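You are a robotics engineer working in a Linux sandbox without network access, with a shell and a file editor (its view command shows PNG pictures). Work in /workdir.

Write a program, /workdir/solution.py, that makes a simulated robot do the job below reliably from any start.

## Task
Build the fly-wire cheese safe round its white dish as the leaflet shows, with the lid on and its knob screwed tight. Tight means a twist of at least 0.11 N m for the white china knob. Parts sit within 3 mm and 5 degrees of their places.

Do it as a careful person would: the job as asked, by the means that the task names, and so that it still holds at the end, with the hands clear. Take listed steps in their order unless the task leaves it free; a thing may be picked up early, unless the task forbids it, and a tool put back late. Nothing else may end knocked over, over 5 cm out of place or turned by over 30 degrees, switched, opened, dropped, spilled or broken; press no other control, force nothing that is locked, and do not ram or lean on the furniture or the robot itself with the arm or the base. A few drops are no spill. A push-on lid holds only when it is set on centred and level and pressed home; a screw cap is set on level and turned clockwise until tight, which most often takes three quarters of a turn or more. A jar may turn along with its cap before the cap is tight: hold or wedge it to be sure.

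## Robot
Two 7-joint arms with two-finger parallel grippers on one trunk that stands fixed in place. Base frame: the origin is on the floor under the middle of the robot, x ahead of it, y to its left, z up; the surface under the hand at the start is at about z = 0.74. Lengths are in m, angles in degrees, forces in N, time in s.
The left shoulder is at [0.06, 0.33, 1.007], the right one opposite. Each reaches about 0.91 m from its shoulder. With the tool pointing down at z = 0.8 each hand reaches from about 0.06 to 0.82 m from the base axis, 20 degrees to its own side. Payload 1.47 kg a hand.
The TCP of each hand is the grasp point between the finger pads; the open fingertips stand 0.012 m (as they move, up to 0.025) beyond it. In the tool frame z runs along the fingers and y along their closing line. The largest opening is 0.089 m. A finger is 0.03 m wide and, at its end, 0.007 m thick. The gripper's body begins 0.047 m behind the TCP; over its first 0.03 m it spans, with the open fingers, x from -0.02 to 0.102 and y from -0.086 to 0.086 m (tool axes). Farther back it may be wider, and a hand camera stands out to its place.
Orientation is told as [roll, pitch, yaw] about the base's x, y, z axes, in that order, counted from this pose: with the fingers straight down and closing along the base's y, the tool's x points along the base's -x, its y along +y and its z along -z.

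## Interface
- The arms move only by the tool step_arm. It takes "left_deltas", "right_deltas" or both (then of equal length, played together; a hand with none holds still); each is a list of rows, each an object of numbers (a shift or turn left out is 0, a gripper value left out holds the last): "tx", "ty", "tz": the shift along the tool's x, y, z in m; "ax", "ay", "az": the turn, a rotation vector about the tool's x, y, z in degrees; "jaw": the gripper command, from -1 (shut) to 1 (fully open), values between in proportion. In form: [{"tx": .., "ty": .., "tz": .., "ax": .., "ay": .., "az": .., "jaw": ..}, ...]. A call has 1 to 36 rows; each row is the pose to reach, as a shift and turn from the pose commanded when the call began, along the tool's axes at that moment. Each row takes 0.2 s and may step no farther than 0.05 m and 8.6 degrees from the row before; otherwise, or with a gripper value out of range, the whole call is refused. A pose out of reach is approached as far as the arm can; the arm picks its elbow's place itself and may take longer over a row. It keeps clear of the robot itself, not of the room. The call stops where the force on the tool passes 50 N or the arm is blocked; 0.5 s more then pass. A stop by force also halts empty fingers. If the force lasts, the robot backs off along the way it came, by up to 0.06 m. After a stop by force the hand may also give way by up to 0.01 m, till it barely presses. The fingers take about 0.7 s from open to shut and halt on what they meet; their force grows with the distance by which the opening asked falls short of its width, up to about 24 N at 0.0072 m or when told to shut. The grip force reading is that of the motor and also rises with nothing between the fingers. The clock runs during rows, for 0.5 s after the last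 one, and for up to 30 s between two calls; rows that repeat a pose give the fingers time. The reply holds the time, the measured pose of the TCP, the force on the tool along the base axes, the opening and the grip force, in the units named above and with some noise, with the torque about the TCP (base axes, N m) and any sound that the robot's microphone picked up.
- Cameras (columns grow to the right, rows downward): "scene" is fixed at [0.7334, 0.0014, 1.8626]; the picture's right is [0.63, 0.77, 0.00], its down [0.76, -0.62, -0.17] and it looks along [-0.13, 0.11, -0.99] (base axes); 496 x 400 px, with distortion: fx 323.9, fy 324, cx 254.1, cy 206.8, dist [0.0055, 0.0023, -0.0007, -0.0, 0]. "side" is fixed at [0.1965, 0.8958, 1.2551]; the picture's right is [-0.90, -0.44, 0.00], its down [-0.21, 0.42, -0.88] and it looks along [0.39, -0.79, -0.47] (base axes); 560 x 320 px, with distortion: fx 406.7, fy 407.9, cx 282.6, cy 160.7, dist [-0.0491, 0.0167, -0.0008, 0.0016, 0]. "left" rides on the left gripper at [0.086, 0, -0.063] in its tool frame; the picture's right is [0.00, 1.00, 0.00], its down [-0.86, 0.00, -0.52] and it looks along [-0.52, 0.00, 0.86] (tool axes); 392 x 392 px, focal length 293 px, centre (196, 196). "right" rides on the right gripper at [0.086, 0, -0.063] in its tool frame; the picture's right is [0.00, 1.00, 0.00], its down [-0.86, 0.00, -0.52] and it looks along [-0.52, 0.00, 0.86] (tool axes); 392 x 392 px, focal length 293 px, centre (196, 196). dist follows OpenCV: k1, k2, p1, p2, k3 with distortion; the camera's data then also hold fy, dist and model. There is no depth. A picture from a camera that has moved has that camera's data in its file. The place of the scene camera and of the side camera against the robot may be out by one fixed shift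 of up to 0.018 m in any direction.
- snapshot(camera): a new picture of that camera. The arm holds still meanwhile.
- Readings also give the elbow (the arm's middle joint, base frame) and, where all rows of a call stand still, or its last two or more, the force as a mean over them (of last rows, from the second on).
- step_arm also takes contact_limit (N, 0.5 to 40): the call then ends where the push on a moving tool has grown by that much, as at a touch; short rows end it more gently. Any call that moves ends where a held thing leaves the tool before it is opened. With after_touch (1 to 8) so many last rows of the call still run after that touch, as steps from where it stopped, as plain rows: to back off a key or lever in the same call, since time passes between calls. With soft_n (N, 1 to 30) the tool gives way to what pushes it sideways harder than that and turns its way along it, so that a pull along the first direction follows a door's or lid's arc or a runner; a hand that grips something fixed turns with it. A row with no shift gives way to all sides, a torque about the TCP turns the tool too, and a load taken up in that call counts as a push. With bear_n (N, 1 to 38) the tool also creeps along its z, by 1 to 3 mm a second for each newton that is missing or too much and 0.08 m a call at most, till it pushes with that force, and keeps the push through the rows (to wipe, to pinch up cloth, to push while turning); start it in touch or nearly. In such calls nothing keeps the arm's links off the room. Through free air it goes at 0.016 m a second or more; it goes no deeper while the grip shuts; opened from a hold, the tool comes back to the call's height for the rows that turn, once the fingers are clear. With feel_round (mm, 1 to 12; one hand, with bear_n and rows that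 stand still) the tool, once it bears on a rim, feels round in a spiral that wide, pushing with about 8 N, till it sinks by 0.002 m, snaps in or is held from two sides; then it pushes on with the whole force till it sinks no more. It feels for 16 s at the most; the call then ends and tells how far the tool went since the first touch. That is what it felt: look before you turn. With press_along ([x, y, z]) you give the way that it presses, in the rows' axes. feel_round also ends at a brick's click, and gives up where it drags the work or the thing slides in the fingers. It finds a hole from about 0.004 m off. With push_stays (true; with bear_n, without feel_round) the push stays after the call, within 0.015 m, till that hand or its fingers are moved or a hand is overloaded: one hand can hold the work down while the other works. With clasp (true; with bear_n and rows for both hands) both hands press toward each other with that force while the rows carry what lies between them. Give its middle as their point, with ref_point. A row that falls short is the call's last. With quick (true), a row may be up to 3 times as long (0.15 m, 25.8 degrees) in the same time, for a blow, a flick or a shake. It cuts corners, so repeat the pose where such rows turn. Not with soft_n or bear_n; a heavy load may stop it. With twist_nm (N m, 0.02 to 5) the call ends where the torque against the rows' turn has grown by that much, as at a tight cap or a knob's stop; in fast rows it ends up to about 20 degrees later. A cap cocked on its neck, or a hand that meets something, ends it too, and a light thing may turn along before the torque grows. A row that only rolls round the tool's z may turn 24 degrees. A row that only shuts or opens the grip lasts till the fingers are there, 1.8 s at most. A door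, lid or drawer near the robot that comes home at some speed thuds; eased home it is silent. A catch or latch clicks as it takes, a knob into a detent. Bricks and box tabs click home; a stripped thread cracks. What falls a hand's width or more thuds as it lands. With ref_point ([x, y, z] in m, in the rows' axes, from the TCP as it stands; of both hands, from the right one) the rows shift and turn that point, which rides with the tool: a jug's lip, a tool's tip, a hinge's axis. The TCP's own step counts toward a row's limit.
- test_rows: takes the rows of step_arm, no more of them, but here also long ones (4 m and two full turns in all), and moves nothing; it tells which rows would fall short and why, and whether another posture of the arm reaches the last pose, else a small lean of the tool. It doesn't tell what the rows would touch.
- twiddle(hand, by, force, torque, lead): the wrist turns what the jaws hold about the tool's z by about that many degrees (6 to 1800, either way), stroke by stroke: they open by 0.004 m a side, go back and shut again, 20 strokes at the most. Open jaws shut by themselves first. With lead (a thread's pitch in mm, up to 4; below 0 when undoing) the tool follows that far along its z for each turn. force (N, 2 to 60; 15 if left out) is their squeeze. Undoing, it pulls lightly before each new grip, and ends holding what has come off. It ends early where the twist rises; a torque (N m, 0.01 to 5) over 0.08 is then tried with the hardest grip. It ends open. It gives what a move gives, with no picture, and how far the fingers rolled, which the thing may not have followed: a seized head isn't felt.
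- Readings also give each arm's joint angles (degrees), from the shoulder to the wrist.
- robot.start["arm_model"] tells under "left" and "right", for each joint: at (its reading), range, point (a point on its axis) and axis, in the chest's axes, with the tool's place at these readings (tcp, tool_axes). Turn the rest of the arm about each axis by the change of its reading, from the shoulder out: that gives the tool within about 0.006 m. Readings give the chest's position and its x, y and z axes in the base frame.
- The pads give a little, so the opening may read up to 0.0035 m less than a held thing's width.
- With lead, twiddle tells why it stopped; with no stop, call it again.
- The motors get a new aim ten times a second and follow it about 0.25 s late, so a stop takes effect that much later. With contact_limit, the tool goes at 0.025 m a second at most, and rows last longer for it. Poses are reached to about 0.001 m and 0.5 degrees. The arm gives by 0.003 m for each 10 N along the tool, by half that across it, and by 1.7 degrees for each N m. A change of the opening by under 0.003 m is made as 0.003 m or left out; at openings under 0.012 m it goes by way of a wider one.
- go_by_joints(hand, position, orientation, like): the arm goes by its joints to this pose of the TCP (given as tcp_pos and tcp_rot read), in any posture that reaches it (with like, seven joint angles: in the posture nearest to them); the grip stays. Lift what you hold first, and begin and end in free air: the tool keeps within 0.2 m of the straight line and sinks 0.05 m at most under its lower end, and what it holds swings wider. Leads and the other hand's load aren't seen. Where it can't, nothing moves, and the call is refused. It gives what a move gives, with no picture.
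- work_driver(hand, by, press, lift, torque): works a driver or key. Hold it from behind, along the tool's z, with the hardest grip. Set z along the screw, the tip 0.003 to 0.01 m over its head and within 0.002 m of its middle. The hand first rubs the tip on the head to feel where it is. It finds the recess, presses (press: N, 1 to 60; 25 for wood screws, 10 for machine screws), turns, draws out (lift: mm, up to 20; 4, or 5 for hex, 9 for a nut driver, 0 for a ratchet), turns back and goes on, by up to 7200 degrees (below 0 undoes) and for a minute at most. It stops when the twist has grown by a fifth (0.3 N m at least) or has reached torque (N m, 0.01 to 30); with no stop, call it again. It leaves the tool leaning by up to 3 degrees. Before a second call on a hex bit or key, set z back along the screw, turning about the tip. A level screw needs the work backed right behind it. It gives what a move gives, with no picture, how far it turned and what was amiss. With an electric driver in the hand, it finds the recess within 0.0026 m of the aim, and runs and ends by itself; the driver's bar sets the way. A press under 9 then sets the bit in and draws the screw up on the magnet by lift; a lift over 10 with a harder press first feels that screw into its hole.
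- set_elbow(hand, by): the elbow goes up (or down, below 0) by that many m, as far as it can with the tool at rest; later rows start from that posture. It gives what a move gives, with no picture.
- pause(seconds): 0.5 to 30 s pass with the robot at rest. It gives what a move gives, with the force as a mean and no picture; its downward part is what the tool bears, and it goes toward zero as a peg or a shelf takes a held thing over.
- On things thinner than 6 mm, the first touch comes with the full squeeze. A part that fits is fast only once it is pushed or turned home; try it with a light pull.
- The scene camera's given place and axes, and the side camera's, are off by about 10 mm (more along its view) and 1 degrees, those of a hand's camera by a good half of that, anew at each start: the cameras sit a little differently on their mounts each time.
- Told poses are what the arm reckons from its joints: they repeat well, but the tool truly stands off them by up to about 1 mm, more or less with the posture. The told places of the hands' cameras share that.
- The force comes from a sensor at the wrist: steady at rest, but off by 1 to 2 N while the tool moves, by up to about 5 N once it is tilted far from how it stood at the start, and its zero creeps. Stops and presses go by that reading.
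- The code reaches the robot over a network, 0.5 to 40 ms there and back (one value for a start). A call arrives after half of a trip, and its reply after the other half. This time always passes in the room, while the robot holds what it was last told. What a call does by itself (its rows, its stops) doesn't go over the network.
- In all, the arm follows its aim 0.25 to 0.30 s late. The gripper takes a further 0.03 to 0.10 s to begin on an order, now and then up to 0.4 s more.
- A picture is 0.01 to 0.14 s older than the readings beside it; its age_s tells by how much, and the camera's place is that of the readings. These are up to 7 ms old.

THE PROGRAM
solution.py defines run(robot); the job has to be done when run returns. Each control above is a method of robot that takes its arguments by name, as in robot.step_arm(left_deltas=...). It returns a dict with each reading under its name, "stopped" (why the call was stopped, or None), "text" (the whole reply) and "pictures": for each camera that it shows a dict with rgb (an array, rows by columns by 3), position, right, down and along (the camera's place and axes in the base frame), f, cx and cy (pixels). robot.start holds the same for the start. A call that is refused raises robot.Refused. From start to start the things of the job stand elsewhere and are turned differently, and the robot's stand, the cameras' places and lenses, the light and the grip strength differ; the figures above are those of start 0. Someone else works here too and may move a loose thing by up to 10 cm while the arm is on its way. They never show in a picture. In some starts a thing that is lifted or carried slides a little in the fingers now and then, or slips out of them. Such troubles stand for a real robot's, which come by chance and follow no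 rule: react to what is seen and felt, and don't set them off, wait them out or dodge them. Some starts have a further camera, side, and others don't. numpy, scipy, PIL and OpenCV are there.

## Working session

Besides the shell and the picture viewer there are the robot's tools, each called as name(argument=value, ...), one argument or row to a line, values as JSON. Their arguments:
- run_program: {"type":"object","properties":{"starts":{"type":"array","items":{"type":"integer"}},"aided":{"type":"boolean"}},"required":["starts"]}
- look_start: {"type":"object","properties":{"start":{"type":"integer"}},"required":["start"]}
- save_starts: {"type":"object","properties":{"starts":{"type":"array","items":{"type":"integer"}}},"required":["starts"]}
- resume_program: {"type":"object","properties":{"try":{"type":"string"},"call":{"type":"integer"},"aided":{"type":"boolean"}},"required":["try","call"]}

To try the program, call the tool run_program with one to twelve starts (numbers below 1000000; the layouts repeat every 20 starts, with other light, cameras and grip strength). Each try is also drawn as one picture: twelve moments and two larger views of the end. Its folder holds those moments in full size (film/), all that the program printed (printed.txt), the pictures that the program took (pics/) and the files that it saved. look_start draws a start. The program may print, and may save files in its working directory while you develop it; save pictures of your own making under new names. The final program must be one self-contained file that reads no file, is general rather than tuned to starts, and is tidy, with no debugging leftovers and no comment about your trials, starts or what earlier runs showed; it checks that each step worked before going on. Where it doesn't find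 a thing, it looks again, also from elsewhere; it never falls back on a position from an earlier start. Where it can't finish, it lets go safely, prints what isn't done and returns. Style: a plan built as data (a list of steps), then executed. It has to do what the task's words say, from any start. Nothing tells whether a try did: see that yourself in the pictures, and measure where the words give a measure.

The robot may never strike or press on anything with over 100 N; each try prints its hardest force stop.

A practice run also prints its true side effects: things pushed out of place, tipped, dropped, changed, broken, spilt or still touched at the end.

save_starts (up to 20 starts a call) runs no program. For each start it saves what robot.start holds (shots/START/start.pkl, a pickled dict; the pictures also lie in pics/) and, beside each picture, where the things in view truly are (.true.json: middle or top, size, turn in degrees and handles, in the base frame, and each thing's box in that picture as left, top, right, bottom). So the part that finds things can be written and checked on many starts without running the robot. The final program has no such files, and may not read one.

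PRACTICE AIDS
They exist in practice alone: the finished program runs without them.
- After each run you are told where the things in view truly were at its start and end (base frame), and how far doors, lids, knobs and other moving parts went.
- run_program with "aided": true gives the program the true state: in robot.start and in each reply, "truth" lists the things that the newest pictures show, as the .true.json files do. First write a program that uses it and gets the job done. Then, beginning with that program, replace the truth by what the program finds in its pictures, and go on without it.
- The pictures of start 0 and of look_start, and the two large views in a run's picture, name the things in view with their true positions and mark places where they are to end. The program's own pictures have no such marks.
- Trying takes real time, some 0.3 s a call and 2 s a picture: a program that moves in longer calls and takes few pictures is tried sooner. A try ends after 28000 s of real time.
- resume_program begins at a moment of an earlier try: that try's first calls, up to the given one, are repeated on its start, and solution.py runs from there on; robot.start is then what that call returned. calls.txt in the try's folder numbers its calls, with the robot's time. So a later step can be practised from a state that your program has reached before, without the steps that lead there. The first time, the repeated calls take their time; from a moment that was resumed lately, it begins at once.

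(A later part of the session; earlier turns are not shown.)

```bash
cd /workdir && sed -n 1,520p solution.py
```

```text
"""Builds the fly-wire cheese safe: dish, four posts, four panels, top frame, lid and knob.

Things are found by their colours and then measured by fitting their edges to the pictures of the
hand cameras. Grips and ways are chosen for reach and clearance. Lengths are in m, angles in degrees.
"""
from functools import cache
from itertools import chain, product

import cv2
import numpy as np
from scipy.spatial.transform import Rotation

TABLE = 0.74
UP = np.array([0.0, 0.0, 1.0])


class Trouble(Exception):
    """A step has not worked."""


# ---------------------------------------------------------------------------------------- poses

def pose(x=0.0, y=0.0, z=0.0, yaw=0.0, pitch=0.0, roll=0.0):
    """The 4 x 4 matrix of a shift and of turns about x, y and z."""
    (cy, cp, cr), (sy, sp, sr) = (f(np.radians([yaw, pitch, roll])) for f in (np.cos, np.sin))
    return np.array([[cy * cp, cy * sp * sr - sy * cr, cy * sp * cr + sy * sr, x],
                     [sy * cp, sy * sp * sr + cy * cr, sy * sp * cr - cy * sr, y],
                     [-sp, cp * sr, cp * cr, z],
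                     [0.0, 0.0, 0.0, 1.0]])


def inverse(m):
    out = np.eye(4)
    out[:3, :3] = m[:3, :3].T
    out[:3, 3] = -m[:3, :3].T @ m[:3, 3]
    return out


def carry(m, points):
    return np.asarray(points) @ m[:3, :3].T + m[:3, 3]


def shifted(m, by):
    out = m.copy()
    out[:3, 3] += by
    return out


def unit(v):
    return v / np.maximum(np.linalg.norm(v, axis=-1, keepdims=True), 1e-12)


def yaw_of(m):
    return np.degrees(np.arctan2(m[1, 0], m[0, 0]))


def pitch_of(m):
    return np.degrees(np.arctan2(m[0, 2], m[2, 2]))


def apart(a, b):
    """The distance and the angle between two poses."""
    cosine = (np.trace(a[:3, :3].T @ b[:3, :3]) - 1) / 2
    return np.linalg.norm(a[:3, 3] - b[:3, 3]), np.degrees(np.arccos(np.clip(cosine, -1, 1)))


def spread(low, high, step):
    return np.linspace(low, high, max(2, int(np.ceil(abs(high - low) / step)) + 1))


# --------------------------------------------------------------------------------------- shapes

def rectangle(hx, hy, x=0.0, y=0.0):
    return [(x + hx, y + hy), (x - hx, y + hy), (x - hx, y - hy), (x + hx, y - hy)]


def circle(radius, sides, x=0.0, y=0.0):
    radius /= np.cos(np.pi / sides)
    return [(x + radius * np.cos(a), y + radius * np.sin(a)) for a in np.arange(sides) * 2 * np.pi / sides]


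class Shape:
    """What a camera sees of a thing (edges and round flanks) and the blocks that it fills."""

    def __init__(self, colour, spacing=0.004, rounding=0.0004, hollow=False, smooth=False):
        self.colour, self.spacing, self.rounding, self.hollow, self.smooth = colour, spacing, rounding, hollow, smooth
        self.edges = np.zeros((0, 4, 3))
        self.flanks = np.zeros((0, 4))
        self.blocks = np.zeros((0, 2, 3))

    def edge(self, a, b, face, other):
        """An edge between two faces, each given as its normal times its width."""
        a, b = np.array(a, float), np.array(b, float)
        length = np.linalg.norm(b - a)
        count = max(1, int(round((length - 0.002) / self.spacing)))
        rows = [[a + (b - a) * (0.5 + ((i + 0.5) / count - 0.5) * (1 - 0.002 / length)), unit(b - a), face, other]
                for i in range(count)]
        self.edges = np.concatenate([self.edges, rows])
        return self

    def mark(self, a, b, face):
        """A line that shows wherever one face does."""
        return self.edge(a, b, face, face)

    def prism(self, outline, low, high, parts="top", brim=0.02):
        """Edges of an upright prism; a clockwise outline makes a hole."""
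        corners = np.c_[outline, np.zeros(len(outline))]
        sides = np.roll(corners, -1, 0) - corners
        normals = unit(np.cross(sides, UP))
        for i, (corner, side, normal) in enumerate(zip(corners, sides, normals)):
            if "top" in parts:
                self.edge(corner + high * UP, corner + side + high * UP, brim * UP, normal * (high - low))
            if "foot" in parts:
                self.edge(corner + low * UP, corner + side + low * UP, -brim * UP, normal * (high - low))
            if "sides" in parts and np.cross(sides[i - 1], side)[2] > 0:
                self.edge(corner + low * UP, corner + high * UP, normal * np.linalg.norm(side),
                          normals[i - 1] * np.linalg.norm(sides[i - 1]))
        return self

    def flank(self, profile):
        """A surface of revolution from (radius, height) points, foot first."""
        rows = []
        for (r0, z0), (r1, z1) in zip(profile, profile[1:]):
            count = max(1, int(np.hypot(r1 - r0, z1 - z0) / 0.0015))
            rows += [[r0 + (r1 - r0) * t, z0 + (z1 - z0) * t, *unit(np.array([z1 - z0, r0 - r1]))]
                     for t in (np.arange(count) + 0.5) / count]
        self.flanks = np.concatenate([self.flanks, rows])
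        return self

    def block(self, hx, hy, low, high, x=0.0, y=0.0):
        self.blocks = np.concatenate([self.blocks, [[[x, y, (low + high) / 2], [hx, hy, (high - low) / 2]]]])
        return self

    def disc(self, radius, low, high):
        for angle in np.radians([20, 45, 70]):
            self.block(radius * np.cos(angle), radius * np.sin(angle), low, high)
        return self

    def corners(self, place):
        """The corners of each block."""
        return carry(place, self.blocks[:, :1] + self.blocks[:, 1:] * np.array(list(product((-1, 1), repeat=3))))

    def skeleton(self):
        """Points along the edges of the blocks."""
        grids = [np.array(list(product(*[spread(-h, h, 0.012) for h in half]))) for _, half in self.blocks]
        return np.concatenate([middle + grid[np.isclose(np.abs(grid), half).sum(1) >= 2]
                               for (middle, half), grid in zip(self.blocks, grids)])

    def outline(self, eye, focal):
        """Points and directions of the lines that show to an eye given in the shape's frame."""
        point, along, face, other = self.edges.transpose(1, 0, 2)
        view = unit(eye - point)
        slant = np.linalg.norm(np.cross(along, view), axis=1)
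        scale = focal / np.linalg.norm(eye - point, axis=1) / np.maximum(slant, 0.05)
        widths = np.array([(face * view).sum(1), (other * view).sum(1)]) * scale
        shown = (widths > 2.5).any(0) & ~((widths > 0.5) & (widths < 2.5)).any(0) & (slant > 0.15)
        if self.smooth:
            shown = (widths.prod(0) < 0) & (slant > 0.15)
        corner = (unit(face) + unit(other)) / (1 + (unit(face) * unit(other)).sum(1, keepdims=True))
        across = unit(np.cross(along, view))
        across *= np.sign((across * corner).sum(1, keepdims=True))
        bulge = np.where((widths > 0).all(0)[:, None], unit(corner), across)
        points, ways = [(point + self.rounding * (bulge - corner))[shown]], [along[shown]]
        radius, height, out, up = self.flanks.T
        cosine = (radius - up * (eye[2] - height) / np.maximum(out, 1e-6)) / max(np.hypot(*eye[:2]), 1e-6)
        for sign in (-1, 1):
            angle = np.arctan2(eye[1], eye[0]) + sign * np.arccos(np.clip(cosine, -1, 1))
            point = np.c_[radius * np.cos(angle), radius * np.sin(angle), height]
            normal = np.c_[out * np.cos(angle), out * np.sin(angle), up]
            points.append(point[np.abs(cosine) < 1])
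            ways.append(unit(np.cross(normal, eye - point))[np.abs(cosine) < 1])
        return np.concatenate(points), np.concatenate(ways)


BASE_TOP, RECESS_DEPTH, RECESS_RADIUS, PITCH = 0.022, 0.006, 0.0305, 0.072
POST_LENGTH, TENON, PEG = 0.105, 0.016, 0.01
PANEL_HALF, PANEL_HEIGHT, BEVEL = 0.0665, 0.1045, 0.00135
FRAME_TOP, PLUG, PLATE_TOP, BOSS_TOP, STUD_TOP = 0.014, 0.007, 0.015, 0.027, 0.039
DISH_RADIUS, DISH_TOP = 0.0472, 0.0282
CORNERS = [(-PITCH, -PITCH), (PITCH, -PITCH), (PITCH, PITCH), (-PITCH, PITCH)]
RACK_ENTRY = 0.016
SLOTS = {"post": [pose(x, 0, 0.022) for x in (-0.081, -0.027, 0.027, 0.081)],
         "panel": [pose(0, y, 0.006) for y in (-0.069, -0.023, 0.023, 0.069)]}
# A part that has toppled is known by a shape of its own; this is its upright frame within that shape.
TOPPLED = {"post": pose(-POST_LENGTH / 2, 0, 0.01, pitch=90), "panel": pose(0, PANEL_HEIGHT / 2, 0.003, roll=90)}


def make_shapes():
    base = Shape("oak").prism(rectangle(0.09, 0.09), 0, BASE_TOP).block(0.09, 0.09, 0, BASE_TOP)
    base.prism(circle(RECESS_RADIUS, 32)[::-1], BASE_TOP - RECESS_DEPTH, BASE_TOP)
    frame = Shape("oak").prism(rectangle(0.085, 0.085), 0, FRAME_TOP).prism(rectangle(0.06, 0.06)[::-1], 0, FRAME_TOP)
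    for x, y in CORNERS:
        base.spacing = 0.002
        base.prism(rectangle(0.0062, 0.0062, x, y)[::-1], 0, BASE_TOP)
        frame.prism(circle(0.0038, 8, x, y)[::-1], 0, FRAME_TOP)
    for side in (-0.0725, 0.0725):
        frame.block(0.085, 0.0125, 0, FRAME_TOP, y=side).block(0.0125, 0.085, 0, FRAME_TOP, x=side)

    half, groove, floor = 0.01, 0.0036, 0.005
    section = [(-half, -half), (half, -half), (half, -groove), (floor, -groove), (floor, groove), (half, groove),
               (half, half), (groove, half), (groove, floor), (-groove, floor), (-groove, half), (-half, half)]
    post = Shape("oak", 0.0015, 0.0002).prism(section, 0, POST_LENGTH, "top foot")
    post.prism(rectangle(0.0058, 0.0058), -TENON, 0, "foot")
    post.spacing = 0.006
    post.prism(section, 0, POST_LENGTH, "sides").block(half, half, 0, POST_LENGTH)
    post.flank([(0.0035, POST_LENGTH + 0.001), (0.0035, POST_LENGTH + 0.007), (0.002, POST_LENGTH + PEG)])
    post.block(0.003, 0.003, POST_LENGTH, POST_LENGTH + PEG).block(0.0058, 0.0058, -TENON, 0)

    lying_post = Shape("oak", 0.003, 0.0002).prism(rectangle(POST_LENGTH / 2, half), 0, 2 * half, "top foot sides")
    lying_post.block(POST_LENGTH / 2, half, 0, 2 * half).spacing = 0.001
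    for sign, length, width, brim in ((-1, TENON, 0.0058, 0.0058), (1, PEG, 0.003, 0)):
        x = sign * (POST_LENGTH + length) / 2
        lying_post.prism(rectangle(length / 2, width, x), half - width, half + brim)
        lying_post.block(length / 2, width, half - width, half + width, x)

    thick = 0.003
    panel = Shape("green", 0.004, 0.0008).block(PANEL_HALF, thick, 0, PANEL_HEIGHT)
    for y in (-thick, thick):
        for z, up in ((0, -1), (PANEL_HEIGHT, 1)):
            panel.edge((-PANEL_HALF, y, z), (PANEL_HALF, y, z), 2 * thick * up * UP, (0, 30 * y, 0))
    panel.prism(rectangle(PANEL_HALF, thick), 0, PANEL_HEIGHT, "sides")
    for sign in (-1, 1):
        panel.spacing = 0.0005
        for x in (PANEL_HALF - BEVEL, 0.05475, 0.0534):
            panel.mark((sign * x, -thick, PANEL_HEIGHT), (sign * x, thick, PANEL_HEIGHT), (-sign * 0.025, 0, 0.1))
        x, z = sign * PANEL_HALF, PANEL_HEIGHT - BEVEL
        panel.spacing = 0.00015
        panel.mark((x, -thick, z), (x, thick, z), (sign * 0.1, 0, -0.25))
        panel.mark((x, -thick, BEVEL), (x, thick, BEVEL), (sign * 0.1, 0, 0))

    hx, hy, bar = PANEL_HALF, PANEL_HEIGHT / 2, 0.012
    lying_panel = Shape("green", 0.004, 0.0008, smooth=True).prism(rectangle(hx, hy), 0, 2 * thick, "top foot")
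    lying_panel.prism(rectangle(hx - bar, hy - bar)[::-1], thick, 2 * thick, "top foot")
    for sign in (-1, 1):
        lying_panel.block(hx, bar / 2, 0, 2 * thick, y=sign * (hy - bar / 2))
        lying_panel.block(bar / 2, hy, 0, 2 * thick, x=sign * (hx - bar / 2))

    lid = Shape("green", 0.004, 0.0015, smooth=True).prism(rectangle(0.075, 0.075), PLUG, PLATE_TOP, "top foot")
    lid.flank([(0.012, PLATE_TOP + 0.001), (0.012, BOSS_TOP - 0.001)])
    lid.flank([(0.003, BOSS_TOP + 0.001), (0.003, STUD_TOP - 0.002)])
    lid.block(0.075, 0.075, PLUG, PLATE_TOP).block(0.059, 0.059, 0, PLUG)
    lid.block(0.009, 0.009, PLATE_TOP, BOSS_TOP).block(0.002, 0.002, BOSS_TOP, STUD_TOP)

    dish = Shape("white", rounding=0, hollow=True).prism(circle(DISH_RADIUS, 48), 0.008, DISH_TOP)
    dish.prism(circle(0.0253, 24), -0.02, 0.0064)
    dish.block(0.021, 0.021, 0, 0.008).disc(DISH_RADIUS - 0.001, 0.008, DISH_TOP)

    knob = Shape("white", 0.002, 0.0005).prism(circle(0.0109, 32), 0, 0.0145, "foot")
    knob.prism(circle(0.016, 40), 0.0157, 0.0214, "foot").flank([(0.0109, 0.001), (0.0109, 0.012)])
    dome = [(0.0163 * np.cos(a) ** 0.68, 0.0214 + 0.008 * np.sin(a) ** 0.92) for a in np.linspace(0, 1.5, 40)]
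    knob.flank([(0.016, 0.0167)] + dome).block(0.008, 0.008, 0, 0.0145).disc(0.0155, 0.0145, 0.025)

    post_rack = Shape("brown", 0.005).prism(rectangle(0.1, 0.03), 0, 0.022).block(0.1, 0.03, 0, 0.022)
    panel_rack = Shape("brown", 0.005).prism(rectangle(0.08, 0.085), 0, 0.02).block(0.08, 0.085, 0, 0.02)
    leaflet = Shape("paper")
    for height in np.arange(0.01, 0.27, 0.02):
        leaflet.block(0.0075, 0.21, height - 0.01, height + 0.01, x=0.7 * height)
    safe = Shape("green").block(0.082, 0.082, 0, BASE_TOP + POST_LENGTH + FRAME_TOP)
    return dict(base=base, frame=frame, post=post, panel=panel, lid=lid, dish=dish, knob=knob, safe=safe,
                lying_post=lying_post, lying_panel=lying_panel, post_rack=post_rack, panel_rack=panel_rack,
                leaflet=leaflet)


SHAPES = make_shapes()
WIDEST = 0.0887


def fingertip(opening):
    """How far the fingertips stand beyond the TCP."""
    return np.interp(opening, [0, 0.012, 0.025, 0.04, 0.06, 0.075, WIDEST],
                     [0.0245, 0.0253, 0.0253, 0.0242, 0.0213, 0.0174, 0.0123])


def finger_shape(opening):
    """The two fingers, in the tool's frame."""
    shape, tip, half = Shape("black", 0.0015, 0), fingertip(opening), opening / 2
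    for sign in (-1, 1):
        inner, outer, inward = sign * half, sign * (half + 0.0069), (0, -sign * 0.03, 0)
        shape.edge((-0.014, inner, tip - 0.036), (-0.014, inner, tip - 0.005), inward, (-0.03, 0, 0))
        shape.edge((-0.01, inner, tip - 0.002), (0.01, inner, tip - 0.002), inward, 0.03 * UP)
        shape.edge((0.0165, outer, tip - 0.016), (0.0165, outer, tip - 0.004), (0.03, 0, 0), (0, sign * 0.03, 0))
        shape.block(0.0168, 0.0042, tip - 0.046, tip + 0.002, y=sign * (half + 0.0034))
        shape.block(0.012, 0.004, tip - 0.05, tip - 0.004, y=sign * (half + 0.01))
        shape.block(0.02, 0.014, tip - 0.065, tip - 0.042, y=sign * (half + 0.016))
    return shape


# ------------------------------------------------------------------------------------- pictures

class Picture:
    """A picture from the camera of an arm, with the things that the arm carried in it."""

    def __init__(self, data, arm, load=()):
        self.rgb, self.arm, self.tool = np.asarray(data["rgb"]), arm, arm.place
        self.focal, self.centre = data["f"], np.array([data["cx"], data["cy"]]) - 0.5
        self.fingers, self.load = finger_shape(arm.opening), {thing: thing.place for thing in load}
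        colours = cv2.cvtColor(self.rgb.astype(np.float32), cv2.COLOR_RGB2YCrCb) * np.float32([1, 2, 2])
        self.colours = cv2.GaussianBlur(colours, (0, 0), 0.7)
        steps = np.linalg.norm(self.colours[1:] - self.colours[:-1], axis=2)
        self.grain = max(1.0, float(np.median(steps)))

    @property
    def camera(self):
        return self.tool @ self.arm.mount

    def hand(self, without=()):
        """The fingers and their load, as (shape, pose) pairs."""
        return [(self.fingers, self.tool)] + [(t.shape, place) for t, place in self.load.items() if t not in without]

    def pixels(self, seen):
        """Where points given in the camera's frame show."""
        return seen[..., :2] / np.maximum(seen[..., 2:], 1e-3) * self.focal + self.centre

    def project(self, points):
        return self.pixels(carry(inverse(self.camera), points))

    def inside(self, pixels, border=2):
        return ((pixels > border) & (pixels < np.array(self.rgb.shape[1::-1]) - 1 - border)).all(-1)

    def edges(self, pixels, normals, reach):
        """Across lines, at half pixels out to `reach`: where the colour's steps lie, and how steep they are."""
        offsets = np.arange(-reach - 1, reach + 1.25, 0.5)
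        line = pixels[:, None] + normals[:, None] * offsets[:, None]
        along = (normals[:, ::-1] * (-1, 1))[:, None]
        runs = sum(sample(self.colours, line + k * along, cv2.INTER_CUBIC) for k in (-1.2, 0, 1.2)) / 3
        steep = np.linalg.norm(runs[:, 2:] - runs[:, :-2], axis=2) / self.grain
        left, middle, right = steep[:, :-2], steep[:, 1:-1], steep[:, 2:]
        exact = np.clip(0.25 * (left - right) / np.minimum(left - 2 * middle + right, -1e-6), -0.5, 0.5)
        return offsets[2:-2] + exact, middle * (middle >= right) * (middle > left)


def clearness(steep):
    return np.clip((steep - 1.3) / 2, 0, 1)


def sample(image, pixels, way=cv2.INTER_LINEAR):
    pixels = np.clip(pixels, -1e4, 1e4).astype(np.float32)
    return cv2.remap(image, pixels[..., 0], pixels[..., 1], way, borderMode=cv2.BORDER_REPLICATE)


def hidden(points, eye, things):
    """Which points lie behind the blocks of (shape, pose) pairs."""
    covered = np.zeros(len(points), bool)
    for shape, place in things:
        back = inverse(place)
        start = carry(back, points)
        way = carry(back, eye) - start
        way = np.where(np.abs(way) < 1e-9, 1e-9, way)[:, None]
        middle, half = shape.blocks[:, 0] - start[:, None], shape.blocks[:, 1] - 0.0006
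        a, b = (middle - half) / way, (middle + half) / way
        enter, leave = np.minimum(a, b).max(2), np.maximum(a, b).min(2)
        covered |= ((leave > np.maximum(enter, 0)) & (enter < 1)).any(1)
    return covered


class Fit:
    """Fits shapes to the edges in pictures.

    `layout(x)` gives a (picture, camera, shape, pose) row for each sight, and `doubt` tells how far
    each entry of x may be from zero. `cover` tells, for each picture, what else may hide something.
    """

    def __init__(self, layout, doubt, cover, search=True):
        self.layout, self.doubt, self.cover = layout, np.array(doubt, float), cover
        self.x = np.zeros(len(self.doubt))
        self.support, self.count = 0.0, 0
        for width in (1.0, 0.35) if search else ():
            self.scan(width)
        for reach in (3.0, 2.0, 1.5, 1.5):
            self.refine(reach)

    @property
    def merit(self):
        """By how many points the lines on edges outweigh those that are not."""
        return (self.support - 0.6) * self.count

    @property
    def nearness(self):
        """The share of the lines that have an edge within about a millimetre."""
        near = []
        for (picture, pixels, normals, _), (_, camera, _, place) in zip(self.lines(), self.layout(self.x)):
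            if len(pixels):
                offsets, steep = picture.edges(pixels, normals, 4)
                leeway = 0.8 + 0.001 * picture.focal / apart(camera, place)[0]
                near.extend((clearness(steep) * (np.abs(offsets) < leeway)).max(1))
        return np.mean(near)

    def lines(self):
        """The lines in view: picture, pixels, normals and how far each entry of x moves them."""
        rows = self.layout(self.x)
        steps = [self.layout(self.x + step) for step in np.diag(self.doubt * 1e-3)]
        for i, (picture, camera, shape, place) in enumerate(rows):
            points, ways = shape.outline(carry(inverse(place), camera[:3, 3]), picture.focal)
            things = [(s, p) for other, _, s, p in rows if other is picture] + self.cover[picture]
            if shape is not picture.fingers:
                things = [(s, p) for s, p in things if not (shape.hollow and s is shape)]
                shown = ~hidden(carry(place, points), camera[:3, 3], things)
                points, ways = points[shown], ways[shown]
            seen = inverse(camera) @ place
            shown = picture.inside(picture.pixels(carry(seen, points)), 3)
            points, ways = points[shown], ways[shown]
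            pixels = picture.pixels(carry(seen, points))
            normals = unit(picture.pixels(carry(seen, points + 1e-4 * ways)) - pixels)[:, ::-1] * (-1, 1)
            moved = [picture.pixels(carry(inverse(step[i][1]) @ step[i][3], points)) for step in steps]
            yield picture, pixels, normals, np.array([((m - pixels) * normals).sum(1) for m in moved]).T * 1e3

    def scan(self, width):
        """Tries many values of x at once and keeps the one that lays most lines on edges."""
        lines = [line for line in self.lines() if len(line[1])]
        if not lines:
            return
        slopes = np.concatenate([line[3] for line in lines]).astype(np.float32)
        reach = int(np.clip(2.5 * width * np.percentile(np.linalg.norm(slopes, axis=1), 90), 3, 60))
        steep = np.concatenate([picture.edges(pixels, normals, reach)[1] for picture, pixels, normals, _ in lines])
        pick = np.arange(0, len(steep), 1 + len(steep) // 400)
        marks = np.pad(clearness(steep[pick]) * (0.7 + 0.3 * steep[pick] / (steep[pick] + 6)), ((0, 0), (8, 8)))
        index = np.arange(marks.shape[1])
        random, now = np.random.default_rng(0), self.x / self.doubt
        best = np.zeros((1, len(now)))
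        for size, blur in ((1.0, 0.06), (0.4, 0.035), (0.15, 0.02), (0.05, 0.01), (0.02, 0.005)):
            tries = random.normal(size=(4000, len(now))) * size * width + best[random.integers(len(best), size=4000)]
            tries = np.concatenate([best, tries]).astype(np.float32)
            bell = np.exp(-0.5 * ((index - index[:, None]) / max(1.2, 2 * blur * reach)) ** 2)
            near = np.minimum(marks @ bell, 1).astype(np.float32)
            at = np.clip(np.rint(2 * (tries @ slopes[pick].T + reach) + 8), 0, len(index) - 1).astype(int)
            score = near[np.arange(len(pick)), at].mean(1) - 0.003 * ((tries + now) ** 2).sum(1)
            best = tries[np.argsort(-score)[:40]]
        self.x = self.x + best[0] * self.doubt

    def refine(self, reach):
        """Moves the lines onto the nearest edges, by robust least squares."""
        slopes, misses, found = [], [], []
        for picture, pixels, normals, slope in self.lines():
            if len(pixels):
                offsets, steep = picture.edges(pixels, normals, reach)
                at = np.arange(len(pixels)), (np.sqrt(steep) * np.exp(-(offsets / (reach + 0.5)) ** 2)).argmax(1)
                misses.append(offsets[at])
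                found.append(clearness(steep[at]))
                slopes.append(slope)
        if not slopes:
            return
        slopes, misses, found = map(np.concatenate, (slopes, misses, found))
        now, step = self.x / self.doubt, np.zeros(len(self.x))
        for _ in range(6):
            weights = 2 * found / (1 + ((misses - slopes @ step) / (0.25 * reach)) ** 2)
            normal = slopes.T @ (weights[:, None] * slopes) + np.eye(len(step))
            step = np.linalg.solve(normal, slopes.T @ (weights * misses) - now)
        self.x = self.x + step * self.doubt
        good = found * (np.abs(misses - slopes @ step) < 0.8)
        self.support, self.count = good.mean(), len(good)


# ---------------------------------------------------------------------------- finding by colour

CELL = 0.004
GRID = np.array([[(x, y, TABLE) for y in np.arange(-0.76, 0.76, CELL)] for x in np.arange(0.15, 1.15, CELL)])
# Warmth, greenness and brightness against the table's, and how much each of them varies.
COLOURS = {"oak": ((0.42, 0.04, 0.0), (0.12, 0.06, 0.35)), "green": ((-0.06, 0.16, -0.1), (0.12, 0.06, 0.4)),
           "brown": ((0.23, 0.0, -0.4), (0.11, 0.05, 0.18)), "white": ((0.05, 0.0, 0.25), (0.06, 0.04, 0.12)),
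           "paper": ((0.09, 0.0, 0.25), (0.05, 0.03, 0.15)), "table": ((0.0, 0.0, 0.0), (0.05, 0.03, 0.3))}


def tints(picture):
    """The warmth, greenness and brightness of each pixel against those of the table round it."""
    red, green, blue = np.moveaxis(np.log(cv2.GaussianBlur(picture.rgb.astype(np.float32), (0, 0), 0.8) + 6), -1, 0)
    tint = np.stack([red - blue, green - (red + blue) / 2, (red + green + blue) / 3], -1)
    plain = tint[tint[..., 2] > np.percentile(tint[..., 2], 90) - 0.6]
    plain = plain[plain[:, 1] < np.percentile(plain[:, 1], 75)]
    tint -= np.median(plain[plain[:, 0] < np.percentile(plain[:, 0], 40)], axis=0)
    bare = (np.abs(tint) < (0.03, 0.03, 0.5)).all(-1).astype(np.float32)
    tint[..., 2] -= cv2.GaussianBlur(bare * tint[..., 2], (0, 0), 25) / (cv2.GaussianBlur(bare, (0, 0), 25) + 0.02)
    return tint


def uncovered(picture, things):
    """Which pixels show none of the (shape, pose) pairs."""
    mask = np.ones(picture.rgb.shape[:2], np.float32)
    for shape, place in list(things) + picture.hand():
        for corners in picture.project(shape.corners(place)):
            cv2.fillConvexPoly(mask, cv2.convexHull(np.clip(corners, -2000, 2000).astype(np.int32)), 0)
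    return cv2.erode(mask, np.ones((5, 5)))


class Overview:
    """Maps of the table's colours from pictures taken high above it, without the things that are known."""

    def __init__(self, pictures, known=()):
        self.views = [(picture, tints(picture), uncovered(picture, known)) for picture in pictures]
        self.table = np.ones(GRID.shape[:2], bool)
        bare = self.likeness("table") - 0.25
        for axis in (0, 1, 0):
            sums = np.r_[0, np.cumsum((bare * self.table.any(1 - axis, keepdims=True)).sum(axis))]
            end = np.argmax(sums - np.minimum.accumulate(sums))
            run = (np.arange(len(sums) - 1) >= sums[:end + 1].argmin()) & (np.arange(len(sums) - 1) < end)
            self.table = self.table.any(1 - axis, keepdims=True) & np.expand_dims(run, axis)

    def leave_out(self, things):
        self.views = [(picture, tint, mask * uncovered(picture, things)) for picture, tint, mask in self.views]

    def leave_out_floor(self):
        rim = GRID[self.table].min(0) + np.ptp(GRID[self.table], axis=0) * [(0, 0, 0), (1, 0, 0), (1, 1, 0), (0, 1, 0)]
        for picture, _, mask in self.views:
            mask *= cv2.fillConvexPoly(np.zeros_like(mask), picture.project(rim).astype(np.int32), 1)

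    def likeness(self, colour, height=0.0, cells=GRID):
        """How well each cell, raised by a height, matches a colour; 0 where it was not seen."""
        middle, width = map(np.float32, COLOURS[colour])
        total, weight = 0.0, 0.05
        for picture, tint, mask in self.views:
            pixels = picture.project(cells + height * UP)
            seen = sample(mask, pixels) * picture.inside(pixels)
            total = total + seen * sample(np.exp(-0.5 * (((tint - middle) / width) ** 2).sum(-1)), pixels)
            weight = weight + seen
        return (total / weight).astype(np.float32)

    def candidates(self, things, yaws, count=3):
        """The best (score, pose) pairs for a group of (shape, pose) pairs that stands on the table."""
        maps, best, best_yaw = {}, np.full(GRID.shape[:2], -1.0), np.zeros(GRID.shape[:2])
        for yaw in yaws:
            score = 0
```

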